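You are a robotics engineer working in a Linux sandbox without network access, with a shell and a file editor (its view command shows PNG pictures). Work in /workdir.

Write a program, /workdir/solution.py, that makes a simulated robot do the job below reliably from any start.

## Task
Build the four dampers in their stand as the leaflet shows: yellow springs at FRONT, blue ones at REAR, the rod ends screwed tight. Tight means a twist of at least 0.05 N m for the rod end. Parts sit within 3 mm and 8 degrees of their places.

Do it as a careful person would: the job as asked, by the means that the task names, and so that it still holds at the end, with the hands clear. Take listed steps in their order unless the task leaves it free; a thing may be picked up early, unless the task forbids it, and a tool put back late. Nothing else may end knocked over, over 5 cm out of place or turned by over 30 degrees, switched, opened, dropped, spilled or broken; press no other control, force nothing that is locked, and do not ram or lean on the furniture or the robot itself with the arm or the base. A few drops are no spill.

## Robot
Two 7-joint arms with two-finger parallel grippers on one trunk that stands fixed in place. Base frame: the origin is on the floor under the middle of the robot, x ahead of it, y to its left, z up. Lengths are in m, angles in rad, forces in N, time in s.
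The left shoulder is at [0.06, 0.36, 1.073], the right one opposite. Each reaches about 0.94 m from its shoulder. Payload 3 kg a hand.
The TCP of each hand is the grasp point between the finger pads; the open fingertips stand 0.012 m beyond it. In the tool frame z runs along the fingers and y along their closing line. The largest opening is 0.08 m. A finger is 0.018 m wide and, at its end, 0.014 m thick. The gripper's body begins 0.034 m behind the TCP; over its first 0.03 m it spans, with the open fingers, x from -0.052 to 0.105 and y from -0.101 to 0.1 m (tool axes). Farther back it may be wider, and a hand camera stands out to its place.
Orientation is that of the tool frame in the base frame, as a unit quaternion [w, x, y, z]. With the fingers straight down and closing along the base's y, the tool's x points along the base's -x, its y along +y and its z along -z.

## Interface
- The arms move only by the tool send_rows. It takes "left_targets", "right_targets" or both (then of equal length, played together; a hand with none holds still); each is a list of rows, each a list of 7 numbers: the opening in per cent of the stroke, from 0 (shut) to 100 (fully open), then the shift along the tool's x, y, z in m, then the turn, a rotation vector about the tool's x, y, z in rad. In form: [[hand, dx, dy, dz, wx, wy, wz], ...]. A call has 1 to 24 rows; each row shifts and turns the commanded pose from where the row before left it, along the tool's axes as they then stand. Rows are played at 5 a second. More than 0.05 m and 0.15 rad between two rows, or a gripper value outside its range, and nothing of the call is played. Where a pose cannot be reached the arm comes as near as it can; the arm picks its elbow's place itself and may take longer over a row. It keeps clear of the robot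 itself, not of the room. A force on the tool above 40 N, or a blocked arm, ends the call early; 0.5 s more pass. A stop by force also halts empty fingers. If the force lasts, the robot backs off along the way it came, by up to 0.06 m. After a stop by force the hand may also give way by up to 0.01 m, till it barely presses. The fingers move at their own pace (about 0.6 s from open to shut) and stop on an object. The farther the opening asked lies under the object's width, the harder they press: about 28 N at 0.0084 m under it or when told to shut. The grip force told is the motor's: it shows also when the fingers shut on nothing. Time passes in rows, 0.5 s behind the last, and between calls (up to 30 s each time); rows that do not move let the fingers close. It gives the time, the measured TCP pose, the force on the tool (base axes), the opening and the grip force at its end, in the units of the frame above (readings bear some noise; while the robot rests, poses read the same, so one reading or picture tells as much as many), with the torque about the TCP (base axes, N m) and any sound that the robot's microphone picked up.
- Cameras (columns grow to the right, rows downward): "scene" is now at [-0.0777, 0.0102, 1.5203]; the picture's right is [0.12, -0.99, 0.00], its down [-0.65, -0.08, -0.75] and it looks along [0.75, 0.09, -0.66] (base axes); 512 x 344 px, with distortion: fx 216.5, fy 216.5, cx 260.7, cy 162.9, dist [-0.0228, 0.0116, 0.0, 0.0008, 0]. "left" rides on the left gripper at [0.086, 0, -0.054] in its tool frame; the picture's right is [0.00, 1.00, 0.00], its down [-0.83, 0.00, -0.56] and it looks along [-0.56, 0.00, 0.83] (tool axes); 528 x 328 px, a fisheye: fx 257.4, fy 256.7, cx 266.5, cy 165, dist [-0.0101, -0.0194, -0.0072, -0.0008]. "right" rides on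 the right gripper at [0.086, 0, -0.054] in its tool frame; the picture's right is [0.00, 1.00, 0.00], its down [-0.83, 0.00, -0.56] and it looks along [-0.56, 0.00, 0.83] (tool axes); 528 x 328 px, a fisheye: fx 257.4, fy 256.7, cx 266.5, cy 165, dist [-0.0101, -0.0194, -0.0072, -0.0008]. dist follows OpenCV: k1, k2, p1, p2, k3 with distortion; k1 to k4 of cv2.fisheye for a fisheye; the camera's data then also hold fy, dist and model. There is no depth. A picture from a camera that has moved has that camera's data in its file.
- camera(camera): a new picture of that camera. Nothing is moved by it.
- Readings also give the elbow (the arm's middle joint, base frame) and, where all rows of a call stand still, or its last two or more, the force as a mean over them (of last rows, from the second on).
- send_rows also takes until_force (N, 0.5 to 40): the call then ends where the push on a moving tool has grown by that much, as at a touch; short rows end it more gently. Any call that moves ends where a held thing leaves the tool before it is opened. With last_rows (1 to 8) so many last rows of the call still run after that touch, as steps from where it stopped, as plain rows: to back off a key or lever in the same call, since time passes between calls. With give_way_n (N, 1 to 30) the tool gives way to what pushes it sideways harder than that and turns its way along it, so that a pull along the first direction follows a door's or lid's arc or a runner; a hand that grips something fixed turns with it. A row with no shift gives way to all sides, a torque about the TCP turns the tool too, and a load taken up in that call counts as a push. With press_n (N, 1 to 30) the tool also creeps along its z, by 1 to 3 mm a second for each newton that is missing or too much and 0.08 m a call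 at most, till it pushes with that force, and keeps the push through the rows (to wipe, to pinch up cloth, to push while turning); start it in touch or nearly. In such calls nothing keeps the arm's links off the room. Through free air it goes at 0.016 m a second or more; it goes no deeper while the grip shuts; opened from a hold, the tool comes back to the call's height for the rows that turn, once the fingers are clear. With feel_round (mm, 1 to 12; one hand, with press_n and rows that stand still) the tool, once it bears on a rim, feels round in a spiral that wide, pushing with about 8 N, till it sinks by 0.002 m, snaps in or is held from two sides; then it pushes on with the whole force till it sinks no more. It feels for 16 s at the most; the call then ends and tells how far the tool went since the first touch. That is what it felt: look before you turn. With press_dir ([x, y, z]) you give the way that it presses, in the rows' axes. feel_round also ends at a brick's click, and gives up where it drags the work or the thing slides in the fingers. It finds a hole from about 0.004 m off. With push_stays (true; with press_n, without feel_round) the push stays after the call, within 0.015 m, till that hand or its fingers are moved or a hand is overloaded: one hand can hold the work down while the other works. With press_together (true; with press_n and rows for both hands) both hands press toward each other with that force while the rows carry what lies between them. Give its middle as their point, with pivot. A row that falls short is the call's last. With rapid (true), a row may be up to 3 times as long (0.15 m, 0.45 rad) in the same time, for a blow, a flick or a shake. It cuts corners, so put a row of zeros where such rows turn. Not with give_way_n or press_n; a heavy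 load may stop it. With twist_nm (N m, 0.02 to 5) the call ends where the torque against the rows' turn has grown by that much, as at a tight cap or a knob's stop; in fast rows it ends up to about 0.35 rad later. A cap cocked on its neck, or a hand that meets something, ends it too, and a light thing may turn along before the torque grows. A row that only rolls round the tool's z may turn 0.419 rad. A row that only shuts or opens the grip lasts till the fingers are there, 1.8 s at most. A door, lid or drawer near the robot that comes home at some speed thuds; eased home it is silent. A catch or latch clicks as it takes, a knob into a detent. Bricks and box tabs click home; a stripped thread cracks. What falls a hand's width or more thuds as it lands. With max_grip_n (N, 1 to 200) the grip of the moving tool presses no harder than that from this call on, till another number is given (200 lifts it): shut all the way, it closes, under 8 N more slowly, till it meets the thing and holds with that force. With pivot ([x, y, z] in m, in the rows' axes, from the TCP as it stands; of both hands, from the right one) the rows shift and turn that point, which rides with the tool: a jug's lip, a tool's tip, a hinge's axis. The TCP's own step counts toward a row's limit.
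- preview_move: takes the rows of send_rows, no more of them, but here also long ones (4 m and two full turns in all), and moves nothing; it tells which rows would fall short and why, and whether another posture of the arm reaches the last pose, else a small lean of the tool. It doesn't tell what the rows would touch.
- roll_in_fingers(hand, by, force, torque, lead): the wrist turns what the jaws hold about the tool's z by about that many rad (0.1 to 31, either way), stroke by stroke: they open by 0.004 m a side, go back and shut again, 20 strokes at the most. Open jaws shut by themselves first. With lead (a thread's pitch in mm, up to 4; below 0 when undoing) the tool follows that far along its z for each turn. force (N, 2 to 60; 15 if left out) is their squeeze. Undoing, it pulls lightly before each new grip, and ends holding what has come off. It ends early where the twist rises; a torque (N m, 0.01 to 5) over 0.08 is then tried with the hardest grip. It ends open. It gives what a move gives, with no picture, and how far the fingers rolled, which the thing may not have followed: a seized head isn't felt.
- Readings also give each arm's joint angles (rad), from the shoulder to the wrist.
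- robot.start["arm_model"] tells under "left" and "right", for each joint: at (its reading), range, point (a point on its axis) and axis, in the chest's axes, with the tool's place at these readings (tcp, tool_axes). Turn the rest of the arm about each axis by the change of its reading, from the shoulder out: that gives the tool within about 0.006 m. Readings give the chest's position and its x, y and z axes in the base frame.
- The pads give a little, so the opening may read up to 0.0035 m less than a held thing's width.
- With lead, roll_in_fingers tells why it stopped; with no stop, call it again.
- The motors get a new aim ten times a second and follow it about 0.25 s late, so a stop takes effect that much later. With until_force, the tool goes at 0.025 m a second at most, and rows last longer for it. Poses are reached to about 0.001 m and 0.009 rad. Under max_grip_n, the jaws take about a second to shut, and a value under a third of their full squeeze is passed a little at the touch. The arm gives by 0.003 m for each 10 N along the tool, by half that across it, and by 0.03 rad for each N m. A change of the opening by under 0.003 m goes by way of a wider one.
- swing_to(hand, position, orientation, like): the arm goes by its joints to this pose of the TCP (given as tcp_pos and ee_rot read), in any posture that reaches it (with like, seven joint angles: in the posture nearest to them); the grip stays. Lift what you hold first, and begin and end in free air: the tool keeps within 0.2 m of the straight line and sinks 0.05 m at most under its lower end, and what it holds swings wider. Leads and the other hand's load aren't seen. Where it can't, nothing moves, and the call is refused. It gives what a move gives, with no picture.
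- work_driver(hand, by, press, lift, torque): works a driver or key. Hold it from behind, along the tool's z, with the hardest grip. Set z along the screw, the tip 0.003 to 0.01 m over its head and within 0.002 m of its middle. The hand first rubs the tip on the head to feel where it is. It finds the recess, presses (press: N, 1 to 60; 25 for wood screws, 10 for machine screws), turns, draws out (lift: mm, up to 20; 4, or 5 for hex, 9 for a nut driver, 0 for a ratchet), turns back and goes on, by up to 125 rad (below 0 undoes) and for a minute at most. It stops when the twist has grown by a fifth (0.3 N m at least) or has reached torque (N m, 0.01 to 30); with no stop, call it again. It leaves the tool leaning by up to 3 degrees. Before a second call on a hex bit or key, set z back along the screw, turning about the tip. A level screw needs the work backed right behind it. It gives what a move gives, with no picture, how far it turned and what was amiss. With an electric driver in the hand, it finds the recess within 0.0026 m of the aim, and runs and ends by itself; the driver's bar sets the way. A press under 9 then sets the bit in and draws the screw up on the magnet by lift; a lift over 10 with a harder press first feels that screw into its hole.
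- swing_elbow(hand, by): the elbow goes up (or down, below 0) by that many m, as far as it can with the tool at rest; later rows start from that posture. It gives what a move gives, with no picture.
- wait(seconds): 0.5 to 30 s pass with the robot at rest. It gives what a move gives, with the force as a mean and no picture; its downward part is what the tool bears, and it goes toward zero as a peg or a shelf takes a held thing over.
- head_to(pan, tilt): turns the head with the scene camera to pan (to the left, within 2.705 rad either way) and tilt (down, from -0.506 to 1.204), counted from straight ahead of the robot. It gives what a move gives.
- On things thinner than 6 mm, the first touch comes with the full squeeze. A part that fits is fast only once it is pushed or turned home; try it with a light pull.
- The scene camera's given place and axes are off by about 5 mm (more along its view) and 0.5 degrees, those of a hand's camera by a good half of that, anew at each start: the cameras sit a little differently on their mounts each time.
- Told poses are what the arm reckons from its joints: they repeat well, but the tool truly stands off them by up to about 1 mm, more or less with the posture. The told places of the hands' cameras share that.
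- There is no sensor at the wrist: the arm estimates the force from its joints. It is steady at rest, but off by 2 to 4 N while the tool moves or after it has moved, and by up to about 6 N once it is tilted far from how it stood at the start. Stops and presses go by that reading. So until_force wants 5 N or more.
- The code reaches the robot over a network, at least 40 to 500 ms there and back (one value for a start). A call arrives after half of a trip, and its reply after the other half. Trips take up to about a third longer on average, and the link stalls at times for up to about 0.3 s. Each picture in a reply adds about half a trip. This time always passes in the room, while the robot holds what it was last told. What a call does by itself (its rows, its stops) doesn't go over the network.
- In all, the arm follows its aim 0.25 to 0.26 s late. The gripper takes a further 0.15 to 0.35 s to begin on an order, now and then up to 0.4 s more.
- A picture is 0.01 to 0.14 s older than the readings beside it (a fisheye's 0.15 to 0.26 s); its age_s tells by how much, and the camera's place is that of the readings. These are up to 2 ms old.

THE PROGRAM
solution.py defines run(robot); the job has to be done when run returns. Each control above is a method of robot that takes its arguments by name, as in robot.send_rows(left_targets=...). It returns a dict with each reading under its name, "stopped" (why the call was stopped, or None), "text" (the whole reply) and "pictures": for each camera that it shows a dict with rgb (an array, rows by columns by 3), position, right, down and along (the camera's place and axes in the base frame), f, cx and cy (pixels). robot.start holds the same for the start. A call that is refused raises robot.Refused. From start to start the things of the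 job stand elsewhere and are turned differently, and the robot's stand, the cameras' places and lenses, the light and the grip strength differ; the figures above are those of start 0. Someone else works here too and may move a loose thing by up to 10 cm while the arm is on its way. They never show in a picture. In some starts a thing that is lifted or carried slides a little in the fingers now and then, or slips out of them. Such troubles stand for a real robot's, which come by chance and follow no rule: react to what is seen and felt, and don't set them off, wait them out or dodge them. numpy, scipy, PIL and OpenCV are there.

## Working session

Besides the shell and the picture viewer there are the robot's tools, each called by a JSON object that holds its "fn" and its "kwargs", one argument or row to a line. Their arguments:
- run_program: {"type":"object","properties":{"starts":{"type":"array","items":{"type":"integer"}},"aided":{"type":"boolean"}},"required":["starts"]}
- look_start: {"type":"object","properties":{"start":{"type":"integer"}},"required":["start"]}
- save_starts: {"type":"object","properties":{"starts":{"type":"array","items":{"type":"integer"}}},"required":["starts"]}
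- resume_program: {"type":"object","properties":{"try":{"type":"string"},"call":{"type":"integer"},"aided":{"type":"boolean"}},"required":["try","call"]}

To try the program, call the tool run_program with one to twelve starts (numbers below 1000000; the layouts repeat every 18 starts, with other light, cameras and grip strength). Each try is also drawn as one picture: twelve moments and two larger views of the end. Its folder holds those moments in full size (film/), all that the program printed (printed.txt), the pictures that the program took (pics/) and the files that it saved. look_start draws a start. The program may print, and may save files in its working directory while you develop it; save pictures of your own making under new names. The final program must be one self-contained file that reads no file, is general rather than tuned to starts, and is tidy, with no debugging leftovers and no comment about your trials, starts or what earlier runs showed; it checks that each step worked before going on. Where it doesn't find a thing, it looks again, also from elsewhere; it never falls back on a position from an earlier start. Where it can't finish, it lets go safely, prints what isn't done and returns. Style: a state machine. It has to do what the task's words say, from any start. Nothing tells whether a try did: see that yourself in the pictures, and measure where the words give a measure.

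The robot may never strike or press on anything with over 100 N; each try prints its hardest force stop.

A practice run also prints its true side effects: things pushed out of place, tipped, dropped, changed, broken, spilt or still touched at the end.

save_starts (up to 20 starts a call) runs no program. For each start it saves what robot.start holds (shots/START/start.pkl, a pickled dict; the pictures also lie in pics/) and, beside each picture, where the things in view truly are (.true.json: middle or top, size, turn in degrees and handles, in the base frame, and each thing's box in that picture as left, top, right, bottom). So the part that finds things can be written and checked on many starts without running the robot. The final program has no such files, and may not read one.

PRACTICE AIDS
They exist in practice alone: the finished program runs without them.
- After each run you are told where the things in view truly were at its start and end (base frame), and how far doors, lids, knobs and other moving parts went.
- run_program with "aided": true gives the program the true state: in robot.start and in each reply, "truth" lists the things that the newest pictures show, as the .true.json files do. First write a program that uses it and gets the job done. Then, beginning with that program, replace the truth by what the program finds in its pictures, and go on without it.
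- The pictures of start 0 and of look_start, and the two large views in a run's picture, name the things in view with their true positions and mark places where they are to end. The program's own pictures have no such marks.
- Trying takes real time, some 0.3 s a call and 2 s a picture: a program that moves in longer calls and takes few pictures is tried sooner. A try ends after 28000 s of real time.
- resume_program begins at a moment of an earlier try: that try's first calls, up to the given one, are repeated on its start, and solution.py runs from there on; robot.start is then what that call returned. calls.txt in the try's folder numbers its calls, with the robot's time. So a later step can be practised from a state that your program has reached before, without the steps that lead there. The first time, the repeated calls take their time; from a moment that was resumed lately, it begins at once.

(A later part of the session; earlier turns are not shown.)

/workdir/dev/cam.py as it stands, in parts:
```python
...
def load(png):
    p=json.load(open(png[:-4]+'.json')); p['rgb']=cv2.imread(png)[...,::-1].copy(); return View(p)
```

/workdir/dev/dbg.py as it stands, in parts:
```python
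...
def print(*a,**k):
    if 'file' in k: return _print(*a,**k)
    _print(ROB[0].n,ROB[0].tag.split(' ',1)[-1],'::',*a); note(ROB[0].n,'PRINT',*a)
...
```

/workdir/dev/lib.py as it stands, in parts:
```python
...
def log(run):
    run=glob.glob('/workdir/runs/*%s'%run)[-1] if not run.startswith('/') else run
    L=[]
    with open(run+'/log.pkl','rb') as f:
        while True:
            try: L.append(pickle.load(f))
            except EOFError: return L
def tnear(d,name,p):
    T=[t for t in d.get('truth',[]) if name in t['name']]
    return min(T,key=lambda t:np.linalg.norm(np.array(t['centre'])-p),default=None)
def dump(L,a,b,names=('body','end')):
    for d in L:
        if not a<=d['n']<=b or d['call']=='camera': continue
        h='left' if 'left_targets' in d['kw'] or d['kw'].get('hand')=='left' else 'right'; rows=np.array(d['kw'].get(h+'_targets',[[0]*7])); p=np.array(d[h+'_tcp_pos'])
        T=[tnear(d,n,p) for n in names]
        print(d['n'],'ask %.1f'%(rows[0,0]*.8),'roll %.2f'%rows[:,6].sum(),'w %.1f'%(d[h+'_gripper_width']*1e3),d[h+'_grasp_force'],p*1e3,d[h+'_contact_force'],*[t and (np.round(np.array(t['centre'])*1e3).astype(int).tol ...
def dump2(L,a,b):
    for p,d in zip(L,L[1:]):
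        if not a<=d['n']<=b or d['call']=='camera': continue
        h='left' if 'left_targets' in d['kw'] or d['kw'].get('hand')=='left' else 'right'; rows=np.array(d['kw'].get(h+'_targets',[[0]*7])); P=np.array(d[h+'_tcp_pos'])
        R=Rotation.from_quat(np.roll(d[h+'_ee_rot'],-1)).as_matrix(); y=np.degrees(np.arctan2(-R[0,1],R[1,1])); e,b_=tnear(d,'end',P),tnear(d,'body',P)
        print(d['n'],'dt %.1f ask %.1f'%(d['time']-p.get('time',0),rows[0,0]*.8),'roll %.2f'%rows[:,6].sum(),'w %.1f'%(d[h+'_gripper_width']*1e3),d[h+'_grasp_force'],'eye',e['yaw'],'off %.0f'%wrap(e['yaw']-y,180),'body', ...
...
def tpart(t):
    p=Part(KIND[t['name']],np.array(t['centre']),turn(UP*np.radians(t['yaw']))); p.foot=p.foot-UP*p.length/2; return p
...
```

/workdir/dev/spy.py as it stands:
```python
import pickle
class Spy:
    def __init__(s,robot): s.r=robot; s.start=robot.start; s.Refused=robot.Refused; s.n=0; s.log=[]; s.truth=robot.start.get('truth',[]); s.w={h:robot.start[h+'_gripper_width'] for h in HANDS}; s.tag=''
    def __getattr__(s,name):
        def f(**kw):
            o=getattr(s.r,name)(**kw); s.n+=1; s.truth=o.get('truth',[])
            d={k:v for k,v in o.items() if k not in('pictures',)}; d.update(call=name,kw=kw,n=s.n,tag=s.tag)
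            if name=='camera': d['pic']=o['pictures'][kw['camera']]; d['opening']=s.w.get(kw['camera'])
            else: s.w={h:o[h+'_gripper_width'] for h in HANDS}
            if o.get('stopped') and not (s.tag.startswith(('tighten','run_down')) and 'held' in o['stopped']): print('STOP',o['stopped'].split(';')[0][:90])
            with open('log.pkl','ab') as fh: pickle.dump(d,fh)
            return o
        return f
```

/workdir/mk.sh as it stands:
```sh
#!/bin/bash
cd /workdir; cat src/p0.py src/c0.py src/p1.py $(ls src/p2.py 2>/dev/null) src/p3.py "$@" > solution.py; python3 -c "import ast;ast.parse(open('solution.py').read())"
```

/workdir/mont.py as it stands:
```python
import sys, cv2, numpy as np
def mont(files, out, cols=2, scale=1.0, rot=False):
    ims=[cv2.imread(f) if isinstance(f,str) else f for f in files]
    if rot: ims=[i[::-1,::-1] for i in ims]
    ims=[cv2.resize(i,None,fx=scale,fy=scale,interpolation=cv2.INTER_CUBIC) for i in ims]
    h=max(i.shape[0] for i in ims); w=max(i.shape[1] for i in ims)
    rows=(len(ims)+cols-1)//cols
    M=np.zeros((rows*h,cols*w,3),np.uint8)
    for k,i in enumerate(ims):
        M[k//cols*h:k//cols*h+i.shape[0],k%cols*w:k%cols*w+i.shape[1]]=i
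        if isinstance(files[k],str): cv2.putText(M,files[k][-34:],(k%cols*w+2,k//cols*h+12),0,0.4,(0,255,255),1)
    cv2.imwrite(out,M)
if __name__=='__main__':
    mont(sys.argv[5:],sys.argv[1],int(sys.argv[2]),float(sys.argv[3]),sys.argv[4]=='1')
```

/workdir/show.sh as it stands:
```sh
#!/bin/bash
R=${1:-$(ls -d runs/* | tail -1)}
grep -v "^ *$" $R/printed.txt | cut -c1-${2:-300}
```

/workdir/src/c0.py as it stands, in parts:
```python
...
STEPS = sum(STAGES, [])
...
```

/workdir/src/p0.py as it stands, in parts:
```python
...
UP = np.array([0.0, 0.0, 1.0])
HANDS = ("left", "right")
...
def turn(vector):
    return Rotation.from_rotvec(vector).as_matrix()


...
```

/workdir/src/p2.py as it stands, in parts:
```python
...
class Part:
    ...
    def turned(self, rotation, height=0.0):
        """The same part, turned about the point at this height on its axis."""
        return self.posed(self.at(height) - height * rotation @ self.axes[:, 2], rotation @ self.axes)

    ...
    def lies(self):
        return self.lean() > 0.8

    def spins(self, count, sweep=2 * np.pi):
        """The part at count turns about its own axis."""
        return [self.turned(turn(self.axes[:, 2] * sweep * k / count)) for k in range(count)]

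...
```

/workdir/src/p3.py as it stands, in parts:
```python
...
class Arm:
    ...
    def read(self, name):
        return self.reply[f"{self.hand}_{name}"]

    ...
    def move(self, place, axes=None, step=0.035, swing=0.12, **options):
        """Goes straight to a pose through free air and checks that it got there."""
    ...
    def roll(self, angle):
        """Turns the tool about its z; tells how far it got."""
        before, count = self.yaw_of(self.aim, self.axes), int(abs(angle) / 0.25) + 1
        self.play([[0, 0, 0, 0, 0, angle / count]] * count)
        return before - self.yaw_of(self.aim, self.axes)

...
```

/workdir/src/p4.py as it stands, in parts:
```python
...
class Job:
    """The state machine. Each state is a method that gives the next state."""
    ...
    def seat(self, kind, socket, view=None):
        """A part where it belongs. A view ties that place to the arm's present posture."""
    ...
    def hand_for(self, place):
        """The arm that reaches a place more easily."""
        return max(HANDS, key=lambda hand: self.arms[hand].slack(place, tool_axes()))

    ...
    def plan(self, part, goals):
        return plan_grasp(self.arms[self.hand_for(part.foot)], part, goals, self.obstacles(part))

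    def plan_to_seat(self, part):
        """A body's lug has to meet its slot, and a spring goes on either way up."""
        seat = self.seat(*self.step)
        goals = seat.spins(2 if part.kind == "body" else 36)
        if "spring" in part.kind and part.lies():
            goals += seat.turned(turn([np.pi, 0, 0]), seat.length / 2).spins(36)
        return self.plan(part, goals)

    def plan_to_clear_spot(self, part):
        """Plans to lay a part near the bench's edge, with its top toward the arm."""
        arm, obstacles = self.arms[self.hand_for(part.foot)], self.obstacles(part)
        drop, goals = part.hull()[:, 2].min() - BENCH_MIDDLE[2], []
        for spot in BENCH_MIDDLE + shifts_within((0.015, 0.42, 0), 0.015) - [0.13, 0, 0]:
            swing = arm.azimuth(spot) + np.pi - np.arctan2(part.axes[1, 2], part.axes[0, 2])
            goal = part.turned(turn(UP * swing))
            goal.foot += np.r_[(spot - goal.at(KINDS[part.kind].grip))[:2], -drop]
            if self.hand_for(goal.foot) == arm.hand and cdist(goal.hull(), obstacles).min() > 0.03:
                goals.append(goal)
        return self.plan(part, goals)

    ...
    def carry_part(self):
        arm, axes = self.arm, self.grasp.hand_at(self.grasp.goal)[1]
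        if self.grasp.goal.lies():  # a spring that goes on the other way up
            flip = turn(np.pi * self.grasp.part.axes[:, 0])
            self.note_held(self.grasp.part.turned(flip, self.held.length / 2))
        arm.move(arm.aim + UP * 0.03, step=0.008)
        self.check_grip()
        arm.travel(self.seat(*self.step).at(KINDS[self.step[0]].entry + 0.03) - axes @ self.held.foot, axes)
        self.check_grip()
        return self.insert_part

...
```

```bash
cd /workdir && python3 - <<'E'
s=open('src/p4.py').read()
a=s.index("        seat = self.seat(*self.step)\n        goals"); b=s.index("    def plan_to_clear_spot")
s=s[:a]+'''        goals, ways = self.seat(*self.step).spins(2 if part.kind == "body" else 36), [part]
        if "spring" in part.kind and part.lies():
            ways.append(part.turned(turn(UP * np.pi), part.length / 2))
        return min((self.plan(way, goals) for way in ways), key=lambda grasp: grasp.cost)

'''+s[b:]
a=s.index("        if self.grasp.goal.lies():"); b=s.index("        arm.move(arm.aim + UP * 0.03, step=0.008)")
s=s[:a]+s[b:]
open('src/p4.py','w').write(s)
E
ls shots | head -30 | tr '\n' ' '; ls shots/1 shots/1/pics; head -c 500 shots/1/pics/*scene*.true.json
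cat > dev/v7.py <<'E'
exec(open('dev/lib.py').read())
class R: pass
for n in range(18):
    r=R(); r.start=pickle.load(open('shots/%d/start.pkl'%n,'rb')); j=Job(r); j.stand={h:np.array([.765,.0347,.76,0]) for h in HANDS}
    T={}
    for f in glob.glob('shots/%d/pics/*.true.json'%n):
        q=json.load(open(f))
        for t in (q if isinstance(q,list) else q['things']): T[tuple(t['centre'])]=t
    P=[tpart(t) for t in T.values()]; S=[p for p in P if 'spring' in p.kind]
    for p in np.random.default_rng(n).permutation(len(S))[:2]: S[p].kind='blue spring'
    j.stock=P; j.pegs=[np.r_[p.foot[:2],.752] for p in P]; o=[]; t0=time.time()
    for st in STEPS[:16]:
        j.step=st; G=[j.plan_to_seat(p) for p in j.stock if p.kind==st[0]]
        if not G: o.append('-'); j.done.add(st); continue
        g=min(G,key=lambda g:g.cost); j.stock.remove(g.part); j.done.add(st)
        o.append('%s%.0f/%d'%(j.hand_for(g.part.foot)[0],g.cost,round(10*np.arccos(-g.axes[2,2])) if g.goal else -1))
    print(n,*o,'%.0fs'%(time.time()-t0))
E
python3 dev/v7.py
```

```text
0 1 10 11 12 13 14 15 16 17 2 3 4 5 6 7 8 9 shots/1:
pics
start.pkl

shots/1/pics:
000_left.json
000_left.png
000_left.true.json
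000_right.json
000_right.png
000_right.true.json
000_scene.json
000_scene.png
000_scene.true.json
{"time_s": 0.0, "things": [{"name": "damper body", "centre": [0.837, 0.321, 0.793], "size": [0.026, 0.026, 0.097], "yaw": -98.0, "tilt": 0, "foot_top_z": [0.745, 0.842], "box": [195, 136, 202, 151]}, {"name": "damper spring", "centre": [0.734, 0.309, 0.778], "size": [0.024, 0.024, 0.052], "yaw": -126.0, "tilt": 0, "foot_top_z": [0.752, 0.804], "box": [191, 155, 199, 168]}, {"name": "spring cup", "centre": [0.824, -0.196, 0.758], "size": [0.025, 0.025, 0.013], "yaw": -72.0, "tilt": 0, "foot_top_z0 l1/2 l1/1 l0/0 l0/0 l0/0 l0/0 l1/2 l0/1 r1/4 r1/2 r0/1 r0/0 r2/4 r1/2 r1/1 r0/0 5s
1 l1/2 l1/1 l0/0 l0/0 l0/0 l0/0 l1/2 l0/1 r2/4 r1/2 r0/1 r0/1 r3/4 r1/2 r1/1 r0/0 5s
2 l1/2 l0/1 l1/2 l1/3 l0/0 l0/0 l1/2 l0/1 r2/4 r1/2 r0/1 r0/0 r3/4 r1/2 r1/1 r0/0 5s
3 l1/2 l1/1 l0/0 l0/0 l0/0 l0/0 l1/2 l0/1 r1/4 r1/2 r0/1 r0/0 r3/4 r1/2 r1/1 r0/0 6s
4 l1/2 l0/1 l0/0 l0/0 l0/0 l0/0 l1/2 l0/1 r1/4 r1/2 r0/1 r0/0 r3/4 r1/2 r1/1 r0/0 5s
5 l1/2 l0/1 l0/0 l0/1 l0/0 l0/0 l1/2 l0/1 r2/4 r1/2 r0/1 r0/0 r3/4 r2/2 r1/1 r0/0 6s
6 l1/2 l1/1 l0/0 l0/0 l0/0 l0/0 l1/2 l0/1 r1/4 r1/2 r0/1 r0/0 r2/4 r1/2 r1/1 r0/0 5s
7 l1/2 l1/1 l0/0 l0/0 l0/0 l0/0 l1/2 l0/1 r2/4 r1/2 r0/1 r0/0 r3/4 r1/2 r1/1 r0/0 6s
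8 l1/3 l1/1 l1/2 l1/3 l0/0 l0/0 l1/2 l0/1 r1/4 r1/2 r0/1 r0/0 r3/4 r1/2 r1/1 r0/0 5s
9 l1/2 l0/1 l0/1 l0/1 l0/0 l0/0 l1/2 l0/1 r1/4 r1/2 r0/1 r0/1 r3/4 r1/2 r1/1 r0/0 4s
10 l1/2 l0/1 l0/0 l0/0 l0/0 l0/0 l1/2 l0/1 r2/4 r1/2 r0/1 r0/0 r3/4 r2/2 r1/1 r0/0 6s
11 l1/2 l1/1 l0/0 l0/0 l0/0 l0/0 l1/2 l0/1 r2/4 r1/2 r0/1 r0/0 r3/4 r2/2 r1/1 r0/0 5s
12 l1/2 l1/1 l0/0 l0/0 l0/0 l0/0 l1/2 l0/1 r1/4 r1/2 r0/1 r0/0 r3/4 r1/2 r1/1 r0/0 5s
13 l1/3 l1/1 l1/2 l1/2 l0/0 l0/0 l1/2 l0/1 r2/4 r1/2 r0/1 r0/0 r3/4 r2/2 r1/1 r0/0 5s
14 l1/2 l1/2 l1/3 l1/4 l0/0 l0/0 l1/2 l0/1 r1/4 r1/2 r0/1 r0/0 r3/4 r1/2 r1/1 r0/0 3s
15 l1/2 l0/1 l0/0 l0/0 l0/0 l0/0 l1/2 l0/1 r2/4 r1/2 r0/1 r0/0 r3/4 r2/2 r1/1 r0/0 5s
16 l1/2 l1/1 l0/0 l0/0 l0/0 l0/0 l1/2 l0/1 r2/4 r1/2 r0/1 r0/0 r3/4 r1/2 r1/1 r0/0 5s
17 l1/2 l0/1 l0/1 l1/2 l0/0 l0/0 l1/2 l0/1 r2/4 r1/2 r0/1 r0/1 r3/4 r2/2 r1/1 r0/0 4s
```

```bash
cd /workdir && ./mk.sh src/p4.py dev/spy.py dev/dbg.py
```

```text
(no output)
```

{"fn": "run_program", "kwargs": {
  "starts": [1,2],
  "aided": true
}}

```text
start 1: the program ran to its end; ended at 2513 s after 1352 calls; force stops 0; side effects: none; picture: runs/037_start1/film.png
truly, at the start (base frame, m): damper body middle [0.837, 0.321, 0.793], turned -98.0 degrees; damper spring middle [0.734, 0.309, 0.778], turned -126.0 degrees; spring cup middle [0.824, -0.196, 0.758], turned -72.0 degrees; damper body middle [0.831, 0.277, 0.793], turned -98.0 degrees; damper spring middle [0.682, 0.237, 0.778], turned -126.0 degrees; spring cup middle [0.837, -0.238, 0.758], turned -72.0 degrees; damper body middle [0.825, 0.234, 0.793], turned -98.0 degrees; damper spring middle [0.656, 0.202, 0.778], turned -126.0 degrees; spring cup middle [0.851, -0.28, 0.758], turned -72.0 degrees; damper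 body middle [0.82, 0.19, 0.793], turned -98.0 degrees; damper spring middle [0.708, 0.273, 0.778], turned -126.0 degrees; spring cup middle [0.864, -0.322, 0.758], turned -72.0 degrees; rod end middle [0.782, -0.209, 0.765], turned -72.0 degrees; rod end middle [0.795, -0.251, 0.765], turned -72.0 degrees; rod end middle [0.809, -0.293, 0.765], turned -72.0 degrees; rod end middle [0.822, -0.335, 0.765], turned -72.0 degrees
truly, at the end (base frame, m): damper body middle [0.765, -0.049, 0.797], turned -95.0 degrees; damper spring middle [0.765, 0.063, 0.804], turned -126.0 degrees; spring cup middle [0.765, -0.049, 0.832], turned -49.0 degrees; damper body middle [0.765, 0.007, 0.797], turned -95.0 degrees; damper spring middle [0.765, 0.119, 0.804], turned -127.0 degrees; spring cup middle [0.766, 0.006, 0.832], turned -23.0 degrees; damper body middle [0.765, 0.063, 0.797], turned -95.0 degrees; damper spring middle [0.766, 0.006, 0.804], turned -103.0 degrees; spring cup middle [0.764, 0.063, 0.832], turned -19.0 degrees; damper body middle [0.765, 0.119, 0.797], turned -95.0 degrees; damper spring middle [0.765, -0.049, 0.804], turned -103.0 degrees; spring cup middle [0.765, 0.119, 0.832], turned 10.0 degrees; rod end middle [0.765, -0.049, 0.852], turned -45.0 degrees; rod end middle [0.765, 0.119, 0.852], turned -17.0 degrees; rod end middle [0.765, 0.007, 0.852], turned -41.0 degrees; rod end middle [0.765, 0.063, 0.852], turned -12.0 degrees
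425 tightening 3 :: run_down: the jaws do not go over the rod end's eye
471 tightening 3 :: run_down: the damper does not stand upright
573 tightening 3 :: run_down: the damper does not stand upright
585 tightening 3 :: pick_part: the cup is no longer where it was
1352 inspection 3 :: All four dampers are built and tight.

start 2: the program ran to its end; ended at 1363 s after 761 calls; force stops 0; side effects: sk spring0 on the floor; pressed on wally- with the arm or base; picture: runs/037_start2/film.png
truly, at the start (base frame, m): damper body middle [0.833, 0.368, 0.793], turned -69.0 degrees; damper spring middle [0.664, 0.403, 0.778], turned -73.0 degrees; spring cup middle [0.66, -0.11, 0.758], turned -75.0 degrees; damper body middle [0.849, 0.327, 0.793], turned -69.0 degrees; damper spring middle [0.69, 0.318, 0.778], turned -73.0 degrees; spring cup middle [0.672, -0.153, 0.758], turned -75.0 degrees; damper body middle [0.864, 0.286, 0.793], turned -69.0 degrees; damper spring middle [0.703, 0.276, 0.778], turned -73.0 degrees; spring cup middle [0.684, -0.195, 0.758], turned -75.0 degrees; damper body middle [0.88, 0.245, 0.793], turned -69.0 degrees; damper spring middle [0.677, 0.36, 0.778], turned -73.0 degrees; spring cup middle [0.695, -0.238, 0.758], turned -75.0 degrees; rod end middle [0.618, -0.122, 0.765], turned -75.0 degrees; rod end middle [0.629, -0.164, 0.765], turned -75.0 degrees; rod end middle [0.641, -0.207, 0.765], turned -75.0 degrees; rod end middle [0.653, -0.249, 0.765], turned -75.0 degrees
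truly, at the end (base frame, m): damper body middle [0.765, -0.05, 0.797], turned -90.0 degrees; damper spring middle [0.631, 0.078, 0.012], turned 161.0 degrees; spring cup middle [0.66, -0.11, 0.758], turned -75.0 degrees; damper body middle [0.608, 0.457, 0.751], turned -89.0 degrees; damper spring middle [0.765, 0.062, 0.804], turned -47.0 degrees; spring cup middle [0.672, -0.153, 0.758], turned -75.0 degrees; damper body middle [0.765, 0.062, 0.797], turned -89.0 degrees; damper spring middle [0.764, 0.006, 0.804], turned -69.0 degrees; spring cup middle [0.684, -0.195, 0.758], turned -75.0 degrees; damper body middle [0.765, 0.006, 0.797], turned -90.0 degrees; damper spring middle [0.764, -0.05, 0.804], turned -80.0 degrees; spring cup middle [0.695, -0.238, 0.758], turned -75.0 degrees; rod end middle [0.618, -0.122, 0.765], turned -75.0 degrees; rod end middle [0.629, -0.164, 0.765], turned -75.0 degrees; rod end middle [0.641, -0.207, 0.765], turned -75.0 degrees; rod end middle [0.653, -0.249, 0.765], turned -75.0 degrees
dy 0 :: STOP stopped in row 9 (left hand): the arm was blocked (forearm on something outside)
722 body 0 :: find_part: the left hand did not get to [0.5 0.4 1. ]
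730 cup 1 :: STOP stopped in row 10 (left hand): the arm was blocked (forearm on something outside)
730 cup 1 :: pick_part: the left hand did not get to [0.5 0.5 1. ]
736 cup 1 :: examine: the left hand did not get to [0.8 0.1 0.9]
738 cup 1 :: examine: the left hand did not get to [0.8 0.1 0.9]
740 cup 1 :: examine: the left hand did not get to [0.8 0.1 0.9]
742 cup 1 :: examine: the left hand did not get to [0.8 0.1 0.9]
744 cup 1 :: examine: the left hand did not get to [0.8 0.1 0.9]
746 cup 1 :: examine: the left hand did not get to [0.8 0.1 0.9]
748 cup 1 :: examine: the left hand did not get to [0.8 0.1 0.9]
750 cup 1 :: examine: the left hand did not get to [0.8 0.1 0.9]
752 cup 1 :: examine: the left hand did not get to [0.8 0.1 0.9]
754 cup 1 :: examine: the left hand did not get to [0.8 0.1 0.9]
756 cup 1 :: examine: the left hand did not get to [0.8 0.1 0.9]
758 cup 1 :: examine: the left hand did not get to [0.8 0.1 0.9]
760 cup 1 :: examine: the left hand did not get to [0.8 0.1 0.9]
761 cup 1 :: STOP stopped in row 8 (left hand): the arm was blocked (forearm on something outside)
761 cup 1 :: finish: the left hand did not get to [0.5 0.5 1. ]
761 cup 1 :: Not done: body of damper 1, counted from FRONT.
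761 cup 1 :: Not done: yellow spring of damper 1, counted from FRONT.
761 cup 1 :: Not done: cup of damper 1, counted from FRONT.
761 cup 1 :: Not done: cup of damper 2, counted from FRONT.
761 cup 1 :: Not done: cup of damper 3, counted from FRONT.
761 cup 1 :: Not done: cup of damper 4, counted from FRONT.
761 cup 1 :: Not done: rod end of damper 1, counted from FRONT.
761 cup 1 :: Not done: rod end of damper 2, counted from FRONT.
761 cup 1 :: Not done: rod end of damper 3, counted from FRONT.
761 cup 1 :: Not done: rod end of damper 4, counted from FRONT.
761 cup 1 :: Not done: tightening of damper 4, counted from FRONT.
761 cup 1 :: Not done: tightening of damper 3, counted from FRONT.
761 cup 1 :: Not done: tightening of damper 2, counted from FRONT.
761 cup 1 :: Not done: tightening of damper 1, counted from FRONT.
761 cup 1 :: Not done: inspection of damper 1, counted from FRONT.
761 cup 1 :: Not done: inspection of damper 2, counted from FRONT.
761 cup 1 :: Not done: inspection of damper 3, counted from FRONT.
761 cup 1 :: Not done: inspection of damper 4, counted from FRONT.
```

```bash
cd /workdir; ./show.sh runs/037_start2 130 | head -44; grep plan runs/037_start2/notes.txt | grep find_stray | cut -c1-150 | head -20
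```

```text
75 body 2 :: STOP stopped in row 11 (left hand): the held thing left the tool
77 body 2 :: carry_part: the body slipped out of the fingers
172 yellow spring 1 :: insert_part: the damper does not stand upright
225 yellow spring 1 :: STOP stopped in row 10 (left hand): the held thing left the tool
228 yellow spring 1 :: carry_part: the yellow spring slipped out of the fingers
301 yellow spring 0 :: pick_part: the yellow spring is no longer where it was
318 yellow spring 0 :: pick_part: the yellow spring is no longer where it was
355 yellow spring 0 :: STOP stopped in row 7 (left hand): the force on the tool changed by as much as was asked
355 yellow spring 0 :: pick_part: the left hand did not get to [0.8 0.1 0.8]
386 yellow spring 0 :: pick_part: the left hand did not get to [0.8 0.1 0.8]
426 blue spring 2 :: insert_part: the damper does not stand upright
466 body 2 :: STOP stopped in row 5 (left hand): the force on the tool changed by as much as was asked
471 body 2 :: STOP stopped in row 6 (left hand): the force on the tool changed by as much as was asked
496 blue spring 2 :: STOP stopped in row 20 (left hand): the force on the tool changed by as much as was asked
500 blue spring 2 :: STOP stopped in row 13 (left hand): the force on the tool changed by as much as was asked
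514 yellow spring 0 :: pick_part: the yellow spring is no longer where it was
535 body 0 :: pick_part: the fingers did not get the body
556 body 0 :: pick_part: the fingers did not get the body
605 body 0 :: pick_part: the fingers did not get the body
626 body 0 :: pick_part: the fingers did not get the body
689 body 0 :: find_stray: no body is seen
698 body 0 :: STOP stopped in row 9 (left hand): the arm was blocked (forearm on something outside)
698 body 0 :: find_part: the left hand did not get to [0.6 0.4 1. ]
706 body 0 :: STOP stopped in row 10 (left hand): the arm was blocked (forearm on something outside)
706 body 0 :: find_part: the left hand did not get to [0.6 0.4 1. ]
714 body 0 :: STOP stopped in row 9 (left hand): the arm was blocked (forearm on something outside)
714 body 0 :: find_part: the left hand did not get to [0.6 0.4 1. ]
722 body 0 :: STOP stopped in row 9 (left hand): the arm was blocked (forearm on something outside)
722 body 0 :: find_part: the left hand did not get to [0.5 0.4 1. ]
730 cup 1 :: STOP stopped in row 10 (left hand): the arm was blocked (forearm on something outside)
730 cup 1 :: pick_part: the left hand did not get to [0.5 0.5 1. ]
736 cup 1 :: examine: the left hand did not get to [0.8 0.1 0.9]
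738 cup 1 :: examine: the left hand did not get to [0.8 0.1 0.9]
740 cup 1 :: examine: the left hand did not get to [0.8 0.1 0.9]
742 cup 1 :: examine: the left hand did not get to [0.8 0.1 0.9]
744 cup 1 :: examine: the left hand did not get to [0.8 0.1 0.9]
746 cup 1 :: examine: the left hand did not get to [0.8 0.1 0.9]
748 cup 1 :: examine: the left hand did not get to [0.8 0.1 0.9]
750 cup 1 :: examine: the left hand did not get to [0.8 0.1 0.9]
752 cup 1 :: examine: the left hand did not get to [0.8 0.1 0.9]
754 cup 1 :: examine: the left hand did not get to [0.8 0.1 0.9]
756 cup 1 :: examine: the left hand did not get to [0.8 0.1 0.9]
758 cup 1 :: examine: the left hand did not get to [0.8 0.1 0.9]
760 cup 1 :: examine: the left hand did not get to [0.8 0.1 0.9]
254 find_stray yellow spring 1 plan [689.4 317.9 752.3] goals 36 cost 0.1 -26/0 0/0 [764.6  61.9 778. ]
298 find_stray yellow spring 0 plan [764.8  61.7 756.9] goals 36 cost 54.3 -27/28 -10/28 [764.6 117.9 778. ]
350 find_stray yellow spring 0 plan [764.5  61.5 759.4] goals 36 cost 62.2 82/0 0/0 [764.6 117.9 778. ]
381 find_stray yellow spring 0 plan [764.3  61.2 763.1] goals 36 cost 29.8 -8/28 -10/28 [764.6 117.9 778. ]
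582 find_stray body 0 plan [786.3 194.3 757.7] goals 2 cost inf
582 find_stray body 0 plan [786.3 194.3 757.7] goals 43 cost 2.6 -81/0 10/0 [654.5 466.6 755.2]
```

View /workdir/runs/037_start2/film.png

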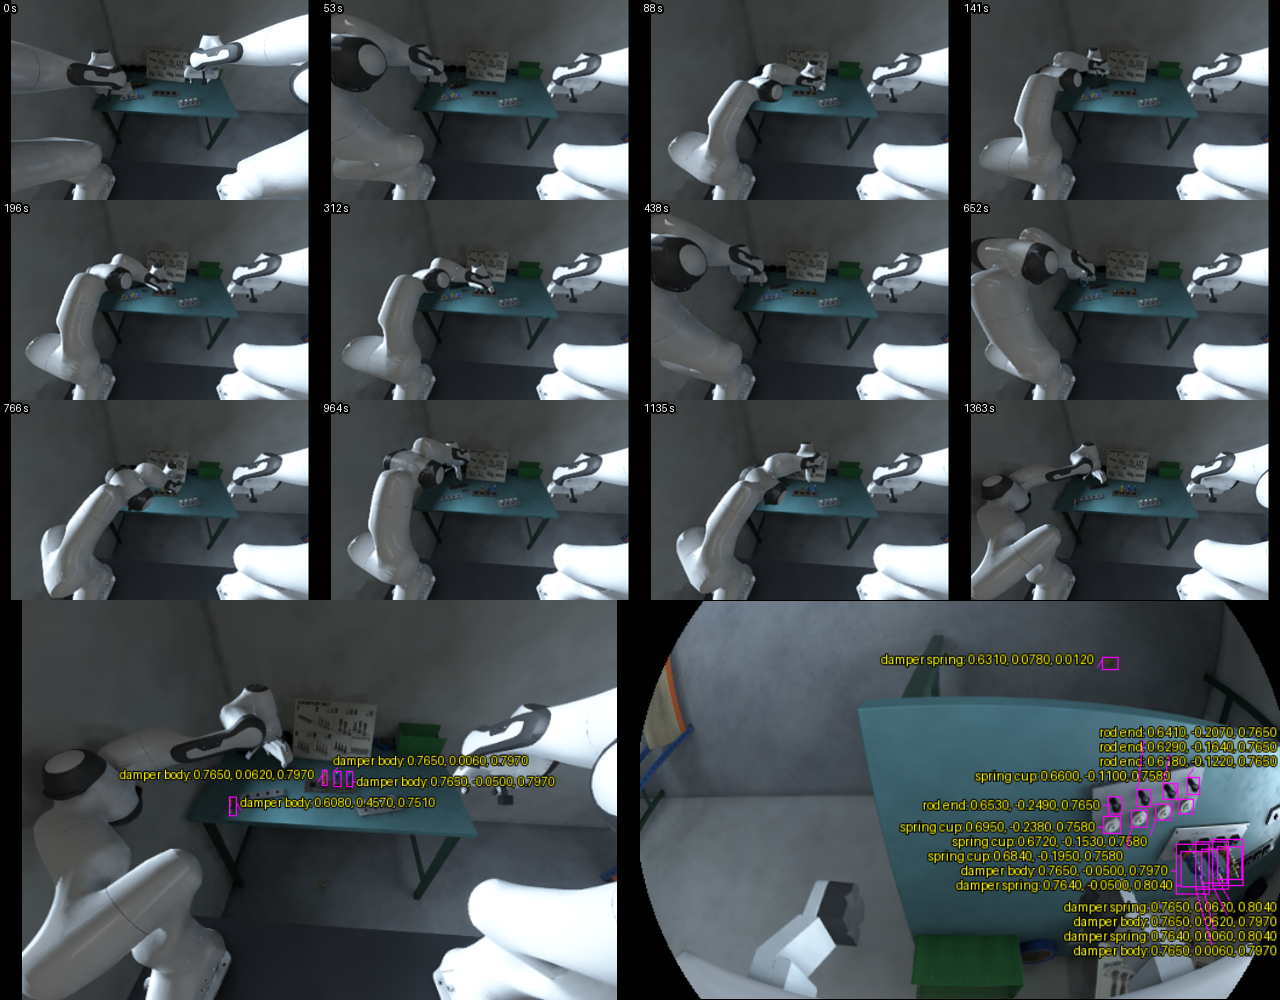

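```bash
cd /workdir && N=runs/037_start2/notes.txt; grep -E "next_seat bes" $N | awk '{print $1,$(NF-1),$0}' | sed -E 's/.* ([0-9]+) insert_part (.*) next_seat bes (.*) m ([0-9.-]+).*/\1 \2:\4/' | tr '\n' ';'; echo; grep -E "find_on_damper fit" $N | cut -c1-150 | sed 's/find_on_damper fit//' | head -24; echo; N=runs/037_start1/notes.txt; grep -E "next_seat bes" $N | sed -E 's/^([0-9]+) .* next_seat bes (.*) m ([0-9.-]+).*/\1:\3/' | tr '\n' ' '; echo;  grep -E "find_on_damper fit|sunk|plan" $N | grep -v find_part| cut -c1-150 | sed 's/find_on_damper fit//'
cat > /tmp/a.py <<'E'
exec(open('dev/lib.py').read())
L=log('037_start2')
dump(L,73,76,('body',)); dump(L,222,227,('spring',))
for r in ('037_start2','037_start1'):
  L=log(r)
  for h in HANDS: print([(d['n'],round(d[h+'_joint angles'][2],2)) for d in L[::45] if 'time' in d and h+'_joint angles' in d])
E
python3 /tmp/a.py
```

```text
172 yellow spring 1:0.09;266 yellow spring 1:0.68;406 blue spring 3:0.69;426 blue spring 2:0.08;494 blue spring 2:0.68;498 blue spring 2:0.68;502 blue spring 2:0.70;
85 examine body 2  body m 0.25 [761.   -1.8 747.4] d [-0.7 -2.2  0.9] yaw 88 lean 23
189 examine yellow spring 1  yellow spring m 0.00 [753.5  64.6 844.7] d [ 0.4 -0.   0.2] yaw 87 lean 26
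189 examine yellow spring 1  body m 0.22 [760.6  54.7 750.1] d [-1.5 -1.7 -1.2] yaw 83 lean 24
236 examine yellow spring 1  yellow spring m 0.03 [759.8  69.7 795.3] d [ 2.  -0.6 -0.4] yaw 89 lean 23
236 examine yellow spring 1  body m 0.66 [765.1  61.4 748.9] d [ 0.6 -0.4  1.6] yaw 90 lean 1
309 examine yellow spring 0  yellow spring m 0.04 [754.1 107.8 813.3] d [1.  0.2 0.5] yaw 95 lean 30
309 examine yellow spring 0  body m 0.62 [764.  117.8 750.2] d [ 0.6 -0.1  1.7] yaw 90 lean 0
326 examine yellow spring 0  yellow spring m -0.01 [761.  115.8 835.4] d [ 0.  -0.4  0.6] yaw 90 lean 4
326 examine yellow spring 0  body m 0.65 [764.2 118.  750.5] d [-0.4  0.1  3.2] yaw 90 lean 0
363 examine yellow spring 0  yellow spring m 0.09 [760.8 112.7 831.1] d [1.4 0.1 0. ] yaw 91 lean 5
363 examine yellow spring 0  body m 0.63 [764.4 117.6 748.2] d [-0.2 -0.3  2.1] yaw 90 lean 1
394 examine yellow spring 0  yellow spring m 0.06 [755.3 108.6 823.7] d [-2.  -0.4 -1.3] yaw 92 lean 21
394 examine yellow spring 0  body m 0.66 [763.5 118.  750.8] d [0.1 0.1 2.3] yaw 90 lean 0
442 examine blue spring 2  blue spring m 0.08 [757.3   8.5 847.1] d [ 3.1 -0.1 -1. ] yaw 86 lean 27
442 examine blue spring 2  body m 0.21 [762.7   6.7 742.8] d [ 1.  -0.8 -1. ] yaw 92 lean 12
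522 examine yellow spring 0  yellow spring m 0.10 [755.9 113.9 833.9] d [-4.7 -1.6  0.4] yaw 89 lean 1
522 examine yellow spring 0  body m 0.23 [764.2 119.4 742.7] d [ 0.1  2.3 -1.4] yaw 94 lean 21
543 examine body 0  body m 0.20 [768.8 122.3 756.7] d [-1.3  0.6  1.7] yaw 94 lean 26
564 examine body 0  body m 0.16 [769.3 113.7 751. ] d [2.8 0.6 0.8] yaw 84 lean 26
613 examine body 0  body m 0.18 [770.4 119.9 754.3] d [ 0.3 -0.6  0.5] yaw 90 lean 26
634 examine body 0  body m 0.24 [764.4 122.3 741.3] d [ 0.3  2.  -2.8] yaw 91 lean 20
697 examine body 0  body m 0.26 [762.  115.9 740.9] d [-2.  -1.2 -3.1] yaw 88 lean 19
705 examine body 0  body m 0.23 [768.6 120.4 754.3] d [-0.3 -0.2 -0.8] yaw 93 lean 25
713 examine body 0  body m 0.26 [762.3 115.6 742.9] d [-0.6  0.9 -1.2] yaw 89 lean 21

136:0.75 156:0.76 177:0.68 200:0.72 228:0.97 249:0.99 271:1.00 292:1.00 315:1.00 340:1.00 365:1.00 392:1.00 400:0.36 423:0.83 447:0.69 459:0.70 471:0.06 524:0.67 536:0.65 549:0.66 561:0.63 573:0.14 624:0.85 635:0.76 647:0.76 659:0.73 671:0.76 683:0.69 697:0.70 709:0.75 721:0.72 733:0.73 747:0.73 759:0.72 771:0.73 821:0.84 832:0.76 844:0.73 856:0.76 868:0.72 880:0.76 892:0.73 904:0.72 916:0.73 928:0.76 940:0.74 952:0.79 964:0.77 1006:0.85 1019:0.70 1027:0.76 1039:0.76 1052:0.75 1064:0.77 1076:0.81 1088:0.78 1100:0.75 1112:0.79 1124:0.77 1136:0.76 1148:0.83 1160:0.78 1205:0.57 1217:0.63 1229:0.65 1242:0.61 1254:0.67 1266:0.66 1278:0.67 1290:0.64 
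419 find_eye tightening 3 sunk 0.6
433 examine tightening 3  rod end m 0.78 [765.  -48.9 843.2] d [ 0.2 -1.2 -0.2] yaw -151 lean 1
439 find_eye tightening 3 sunk 0.0
480 examine tightening 3  rod end m 0.87 [740.6 -51.1 842.9] d [-1.   1.4  0.5] yaw -147 lean 15
480 examine tightening 3  cup m 0.49 [744.6 -50.4 826.4] d [ 1.9 -0.2 -3.2] yaw 92 lean 17
480 examine tightening 3 plan [744.5 -50.7 826.3] goals 1 cost 0.4 0/15 0/0 [764.9 -48.9 826.1]
500 examine tightening 3  rod end m 0.86 [765.3 -48.7 842.5] d [-0.8  0.2  0.3] yaw -150 lean 1
506 find_eye tightening 3 sunk 0.9
582 examine tightening 3  rod end m 0.70 [777.8 -67.5 841.7] d [-0.5 -0.2  1. ] yaw -152 lean 15
582 examine tightening 3  cup m 0.49 [778.6 -61.9 819.5] d [-1.  -0.6  0.9] yaw 89 lean 17
582 examine tightening 3 plan [779.  -61.9 819.5] goals 1 cost 0.7 0/-2 0/5 [764.9 -48.9 826.1]
593 examine tightening 3  rod end m 0.71 [777.8 -67.8 841.5] d [-0.5 -0.5  0.9] yaw -152 lean 15
593 examine tightening 3  cup m 0.76 [775.5 -64.2 826.2] d [ 0.7 -0.4 -0.5] yaw 91 lean 15
593 examine tightening 3 plan [775.6 -64.1 826.2] goals 1 cost 0.8 0/-2 0/5 [764.9 -48.9 826.1]
613 examine tightening 3  rod end m 0.90 [764.2 -48.6 841.8] d [-0.6  0.3  0.8] yaw -155 lean 0
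620 find_eye tightening 2 sunk 1.1
813 find_eye tightening 1 sunk 1.3
998 find_eye tightening 0 sunk 1.2
1201 find_eye tightening 3 sunk 1.8
1332 inspect inspection 0 sunk 5.4
1338 inspect inspection 1 sunk 5.2
1344 inspect inspection 2 sunk 5.0
1351 inspect inspection 3 sunk 4.0
73 ask 9.0 roll 0.00 w 16.8 24.7 [849.3 327.  842.1] [-0.9, 0.8, -2.1] ([849, 327, 824], -69.0, 1) 
74 ask 9.0 roll 0.00 w 16.8 25.1 [849.8 327.4 930. ] [0.3, -0.9, -0.9] ([849, 327, 912], -69.0, 1) 
75 ask 9.0 roll 0.36 w 9.9 0.0 [769.6  19.1 930.5] [0.8, -0.2, -1.3] ([765, -49, 797], -90.0, 0) STOP
76 ask 9.0 roll 0.01 w 9.9 0.1 [765.    7.5 930.6] [0.2, 1.2, 0.0] ([765, -49, 797], -90.0, 0) 
222 ask 34.0 roll 0.00 w 33.8 0.0 [664.2 402.4 792.6] [-0.9, -0.7, 1.0] ([664, 402, 778], -73.0, 0) 
223 ask 18.0 roll 0.00 w 23.5 20.9 [664.2 402.4 792.7] [-1.3, -0.8, 1.0] ([664, 402, 778], -73.0, 0) 
224 ask 18.0 roll 0.00 w 23.5 20.9 [663.9 402.3 823.4] [-1.1, -0.9, -1.3] ([664, 402, 809], -73.0, 0) 
225 ask 18.0 roll 0.00 w 17.7 0.1 [664.5 402.4 930.6] [-0.6, -0.4, -1.2] ([677, 360, 778], -73.0, 0) STOP
226 ask 18.0 roll 0.00 w 17.7 0.1 [664.5 402.5 929.4] [-0.6, 0.0, -0.6] ([677, 360, 778], -73.0, 0) 
227 ask 18.0 roll -0.41 w 17.7 0.1 [763.8  60.8 929.8] [-0.5, 0.1, 0.2] ([660, -110, 758], -75.0, 0) 
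[(1, -0.11), (46, 0.22), (181, 0.22), (226, 0.21), (271, 0.05), (316, 0.2), (496, -0.22), (586, -0.24), (631, -0.49), (676, -1.04)]
[(1, 0.1), (46, 0.17), (181, 0.16), (226, 0.16), (271, 0.16), (316, 0.16), (496, 0.15), (586, 0.15), (631, 0.14), (676, 0.55)]
[(1, -0.14), (46, 0.3), (91, 0.1), (181, 0.18), (226, 0.02), (316, 0.02), (361, 0.02), (451, 0.02), (541, 0.02), (586, 0.02), (631, 0.38), (676, 0.07), (766, 0.32), (901, 0.44), (946, 0.28), (991, 0.17), (1036, 0.47), (1081, 0.21), (1126, -0.01), (1171, 0.2), (1216, 0.07), (1261, 0.07), (1306, 0.07)]
[(1, 0.08), (46, 0.14), (91, 0.14), (181, 0.14), (226, 0.39), (316, 0.4), (361, 0.06), (451, 0.67), (541, 0.76), (586, 0.45), (631, 0.44), (676, 0.44), (766, 0.44), (901, 0.43), (946, 0.43), (991, 0.43), (1036, 0.43), (1081, 0.42), (1126, 0.42), (1171, 0.42), (1216, 1.03), (1261, 0.71), (1306, 0.96)]
```

```bash
cd /workdir && cat >> dev/lib.py <<'E'
def hand_of(d): return 'left' if 'left_targets' in d['kw'] or d['kw'].get('hand')=='left' or d['kw'].get('camera')=='left' else 'right'
def yp(d):
    h=hand_of(d); R=Rotation.from_quat(np.roll(d[h+'_ee_rot'],-1)).as_matrix(); return '%d/%d'%(np.degrees(np.arctan2(-R[0,1],R[1,1])),np.degrees(np.arcsin(-R[2,0])))
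def events(L,a=0,b=1e9):
    last={}
    for d in L:
        if 'left_tcp_pos' not in d: continue
        for k in range(4):
            c=np.array([.765,.0347+(1.5-k)*.056,.797]); t=tnear(d,'body',c)
            if not t: continue
            e=np.linalg.norm(t['centre']-c); s='ok' if e<0.003 and t['tilt']<4 else 'lean' if e<0.025 and t['tilt']>=4 else None
            if s and s!=last.get(k,'ok') and a<=d['n']<=b: print(d['n'],d['tag'],'socket',k,s,np.array(t['centre'])*1e3,t['tilt'],np.array(d[hand_of(d)+'_tcp_pos'])*1e3,yp(d))
            if s: last[k]=s
E
cat > /tmp/a.py <<'E'
exec(open('dev/lib.py').read())
L=log('037_start2'); events(L)
last=None
for d in L:
    if d['call']=='camera' or d['n']>530: continue
    s=sorted((round(t['centre'][1],2),round(t['centre'][0],2),round(t['centre'][2],2),int(t['tilt'])//10) for t in d['truth'] if 'body' in t['name'] and (t['centre'][2]<0.802))
    if s!=last and len(s)>=1 and d['n']>70: print(d['n'],d['tag'],s)
    last=s
L=log('037_start1'); events(L); dump(L,421,426); dump2(L,460,471);dump(L,467,470); dump2(L,562,573); dump(L,569,572)
E
python3 /tmp/a.py | cut -c1-190
```

```text
465 insert_part body 2 socket 2 lean [765.   6. 812.] 4 [766.8   6.  830.3] 0/22
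477 insert_part body 2 socket 2 ok [767.   6. 798.] 2 [769.    5.8 816. ] -8/23
73 carry_part body 2 [(-0.05, 0.77, 0.8, 0), (0.24, 0.88, 0.79, 0), (0.29, 0.86, 0.79, 0)]
75 carry_part body 2 [(-0.05, 0.77, 0.8, 0), (0.24, 0.78, 0.75, 9), (0.24, 0.88, 0.79, 0), (0.29, 0.86, 0.79, 0)]
100 carry_part body 2 [(-0.05, 0.77, 0.8, 0), (0.24, 0.78, 0.75, 9), (0.24, 0.88, 0.79, 0)]
107 insert_part body 2 [(-0.05, 0.77, 0.8, 0), (0.01, 0.76, 0.8, 0), (0.24, 0.78, 0.75, 9), (0.24, 0.88, 0.79, 0)]
110 insert_part body 2 [(-0.05, 0.77, 0.8, 0), (0.01, 0.77, 0.8, 0), (0.24, 0.78, 0.75, 9), (0.24, 0.88, 0.79, 0)]
121 carry_part body 1 [(-0.05, 0.77, 0.8, 0), (0.01, 0.77, 0.8, 0), (0.24, 0.78, 0.75, 9)]
127 insert_part body 1 [(-0.05, 0.77, 0.8, 0), (0.01, 0.77, 0.8, 0), (0.06, 0.76, 0.8, 0), (0.24, 0.78, 0.75, 9)]
131 insert_part body 1 [(-0.05, 0.77, 0.8, 0), (0.01, 0.77, 0.8, 0), (0.06, 0.77, 0.8, 0), (0.24, 0.78, 0.75, 9)]
147 pick_part body 0 [(-0.05, 0.77, 0.8, 0), (0.01, 0.77, 0.8, 0), (0.06, 0.76, 0.8, 0), (0.24, 0.78, 0.75, 9)]
148 carry_part body 0 [(-0.05, 0.77, 0.8, 0), (0.01, 0.77, 0.8, 0), (0.24, 0.78, 0.75, 9)]
154 insert_part body 0 [(-0.05, 0.77, 0.8, 0), (0.01, 0.77, 0.8, 0), (0.12, 0.76, 0.8, 0), (0.24, 0.78, 0.75, 9)]
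157 insert_part body 0 [(-0.05, 0.77, 0.8, 0), (0.01, 0.77, 0.8, 0), (0.12, 0.77, 0.8, 0), (0.24, 0.78, 0.75, 9)]
202 pick_part body 1 [(-0.05, 0.77, 0.8, 0), (0.01, 0.76, 0.8, 0), (0.12, 0.77, 0.8, 0), (0.24, 0.78, 0.75, 9)]
203 carry_part body 1 [(-0.05, 0.77, 0.8, 0), (0.12, 0.77, 0.8, 0), (0.24, 0.78, 0.75, 9)]
211 insert_part body 1 [(-0.05, 0.77, 0.8, 0), (0.06, 0.76, 0.8, 0), (0.12, 0.77, 0.8, 0), (0.24, 0.78, 0.75, 9)]
213 insert_part body 1 [(-0.05, 0.77, 0.8, 0), (0.06, 0.77, 0.8, 0), (0.12, 0.77, 0.8, 0), (0.24, 0.78, 0.75, 9)]
456 carry_part body 2 [(-0.05, 0.77, 0.8, 0), (0.06, 0.77, 0.8, 0), (0.24, 0.78, 0.75, 9)]
477 insert_part body 2 [(-0.05, 0.77, 0.8, 0), (0.01, 0.77, 0.8, 0), (0.06, 0.77, 0.8, 0), (0.24, 0.78, 0.75, 9)]
468 run_down tightening 3 socket 3 lean [771. -48. 799.] 8 [765.3 -49.5 871.6] 25/0
488 straighten tightening 3 socket 3 ok [765. -49. 799.] 0 [764.6 -48.5 843.7] 0/0
565 run_down tightening 3 socket 3 lean [773. -47. 799.] 11 [763.6 -49.9 870. ] 165/0
601 straighten tightening 3 socket 3 ok [765. -49. 798.] 0 [765.1 -49.4 843.3] 0/5
1258 run_down tightening 3 socket 3 lean [762. -49. 798.] 4 [764.7 -48.8 868.1] 165/0
1263 run_down tightening 3 socket 3 ok [765. -49. 797.] 0 [765.2 -48.7 868.5] 25/0
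421 ask 11.2 roll 0.00 w 10.9 0.0 [760.8 -63.8 930.2] [0.4, 1.8, 3.5] ([765, -49, 797], -90.0, 0) ([765, -49, 856], 0.0, 0) 
422 ask 11.2 roll 0.54 w 10.9 0.0 [764.6 -49.4 885.8] [-0.5, 1.1, 2.3] ([765, -49, 797], -90.0, 0) ([765, -49, 856], 0.0, 0) 
424 ask 11.2 roll 0.00 w 10.9 0.1 [764.7 -48.4 882.5] [0.1, 1.6, 1.9] ([765, -49, 797], -90.0, 0) ([765, -49, 856], 0.0, 0) 
425 ask 11.2 roll 0.00 w 10.9 0.3 [765.4 -48.2 879.7] [1.7, -0.5, 6.8] ([766, -49, 798], -90.0, 0) ([766, -49, 856], 0.0, 1) 
426 ask 20.0 roll 0.00 w 19.8 0.0 [765.3 -48.3 880.2] [2.7, 0.1, 3.2] ([767, -50, 798], -90.0, 2) ([769, -52, 856], 0.0, 3) 
460 dt 861.8 ask 11.8 roll 0.00 w 11.5 0.1 eye -148.0 off 6 body -95.0 0 tz 0.04 
461 dt 1.6 ask 11.8 roll 0.00 w 11.5 0.1 eye -148.0 off 6 body -95.0 0 tz -0.06 
462 dt 1.5 ask 11.8 roll 0.00 w 11.5 0.1 eye -148.0 off 6 body -95.0 0 tz -0.05 
463 dt 1.4 ask 11.8 roll 0.70 w 11.8 0.9 eye -169.0 off 26 body -96.0 0 tz -0.01 
464 dt 1.5 ask 11.8 roll 0.70 w 11.8 1.0 eye 151.0 off 26 body -96.0 0 tz 0.03 
465 dt 1.5 ask 11.8 roll 0.70 w 11.8 0.5 eye 111.0 off 26 body -96.0 0 tz -0.06 
466 dt 1.4 ask 11.8 roll 0.70 w 11.8 0.7 eye 71.0 off 26 body -96.0 0 tz 0.03 
467 dt 1.5 ask 11.8 roll 0.69 w 11.8 0.8 eye 32.0 off 26 body -95.0 0 tz 0.14 
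468 dt 1.7 ask 11.8 roll -0.35 w 11.5 0.2 eye 29.0 off 3 body -90.0 8 tz -0.03 
469 dt 1.8 ask 11.8 roll 0.00 w 11.5 0.0 eye 30.0 off 4 body -90.0 16 tz -0.12 
470 dt 5.7 ask 11.8 roll -3.14 w 11.5 0.1 eye 30.0 off 4 body -90.0 16 tz 0.05 
467 ask 11.8 roll 0.69 w 11.8 0.8 [765.1 -49.3 871.7] [-0.1, -0.8, 0.2] ([765, -49, 798], -95.0, 0) ([765, -49, 856], 32.0, 0) 
468 ask 11.8 roll -0.35 w 11.5 0.2 [765.3 -49.5 871.6] [-1.1, -0.2, 1.6] ([771, -48, 799], -90.0, 8) ([779, -46, 856], 29.0, 8) 
469 ask 11.8 roll 0.00 w 11.5 0.0 [765.1 -49.1 885.3] [-0.6, 0.3, 0.0] ([753, -50, 800], -90.0, 16) ([738, -52, 855], 30.0, 16) 
470 ask 11.8 roll -3.14 w 11.5 0.1 [765.2 -49.1 885.1] [0.2, 0.5, 1.5] ([753, -50, 800], -90.0, 16) ([738, -52, 855], 30.0, 16) 
562 dt 1072.4 ask 11.5 roll 0.00 w 11.8 0.0 eye -143.0 off 11 body -90.0 0 tz 0.02 
563 dt 1.8 ask 11.5 roll 0.00 w 11.8 0.0 eye -143.0 off 11 body -90.0 0 tz -0.07 
564 dt 1.5 ask 11.5 roll 0.00 w 11.8 0.0 eye -143.0 off 11 body -90.0 0 tz -0.09 
565 dt 1.5 ask 11.5 roll 0.70 w 11.8 0.0 eye -158.0 off 37 body -89.0 11 tz -0.12 
566 dt 1.5 ask 11.5 roll 0.70 w 11.8 0.1 eye -157.0 off 78 body -90.0 12 tz 0.0 
567 dt 1.5 ask 11.5 roll 0.70 w 11.8 0.2 eye -157.0 off -62 body -91.0 14 tz 0.13 
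568 dt 1.4 ask 11.5 roll 0.70 w 11.8 0.0 eye -157.0 off -22 body -90.0 15 tz -0.09 
569 dt 1.6 ask 11.5 roll 0.69 w 11.8 0.0 eye -157.0 off 17 body -90.0 15 tz -0.04 
570 dt 1.6 ask 11.5 roll -0.35 w 11.8 0.1 eye -157.0 off -3 body -90.0 15 tz 0.01 
571 dt 1.9 ask 11.5 roll 0.00 w 11.8 0.2 eye -157.0 off -3 body -90.0 15 tz -0.01 
572 dt 5.7 ask 11.5 roll -3.14 w 11.8 0.0 eye -157.0 off -3 body -90.0 15 tz -0.03 
569 ask 11.5 roll 0.69 w 11.8 0.0 [763.8 -49.5 869.9] [1.8, 0.4, 1.9] ([771, -59, 799], -90.0, 15) ([780, -70, 854], -157.0, 15) 
570 ask 11.5 roll -0.35 w 11.8 0.1 [763.8 -49.8 870.2] [1.3, 0.6, 1.6] ([771, -59, 799], -90.0, 15) ([780, -70, 854], -157.0, 15) 
571 ask 11.5 roll 0.00 w 11.8 0.2 [763.7 -49.7 884. ] [1.3, 0.4, 0.5] ([771, -59, 799], -90.0, 15) ([780, -70, 854], -157.0, 15) 
572 ask 11.5 roll -3.14 w 11.8 0.0 [764.7 -49.  884.1] [-0.4, 1.0, 0.7] ([771, -59, 799], -90.0, 15) ([780, -70, 854], -157.0, 15) 
```

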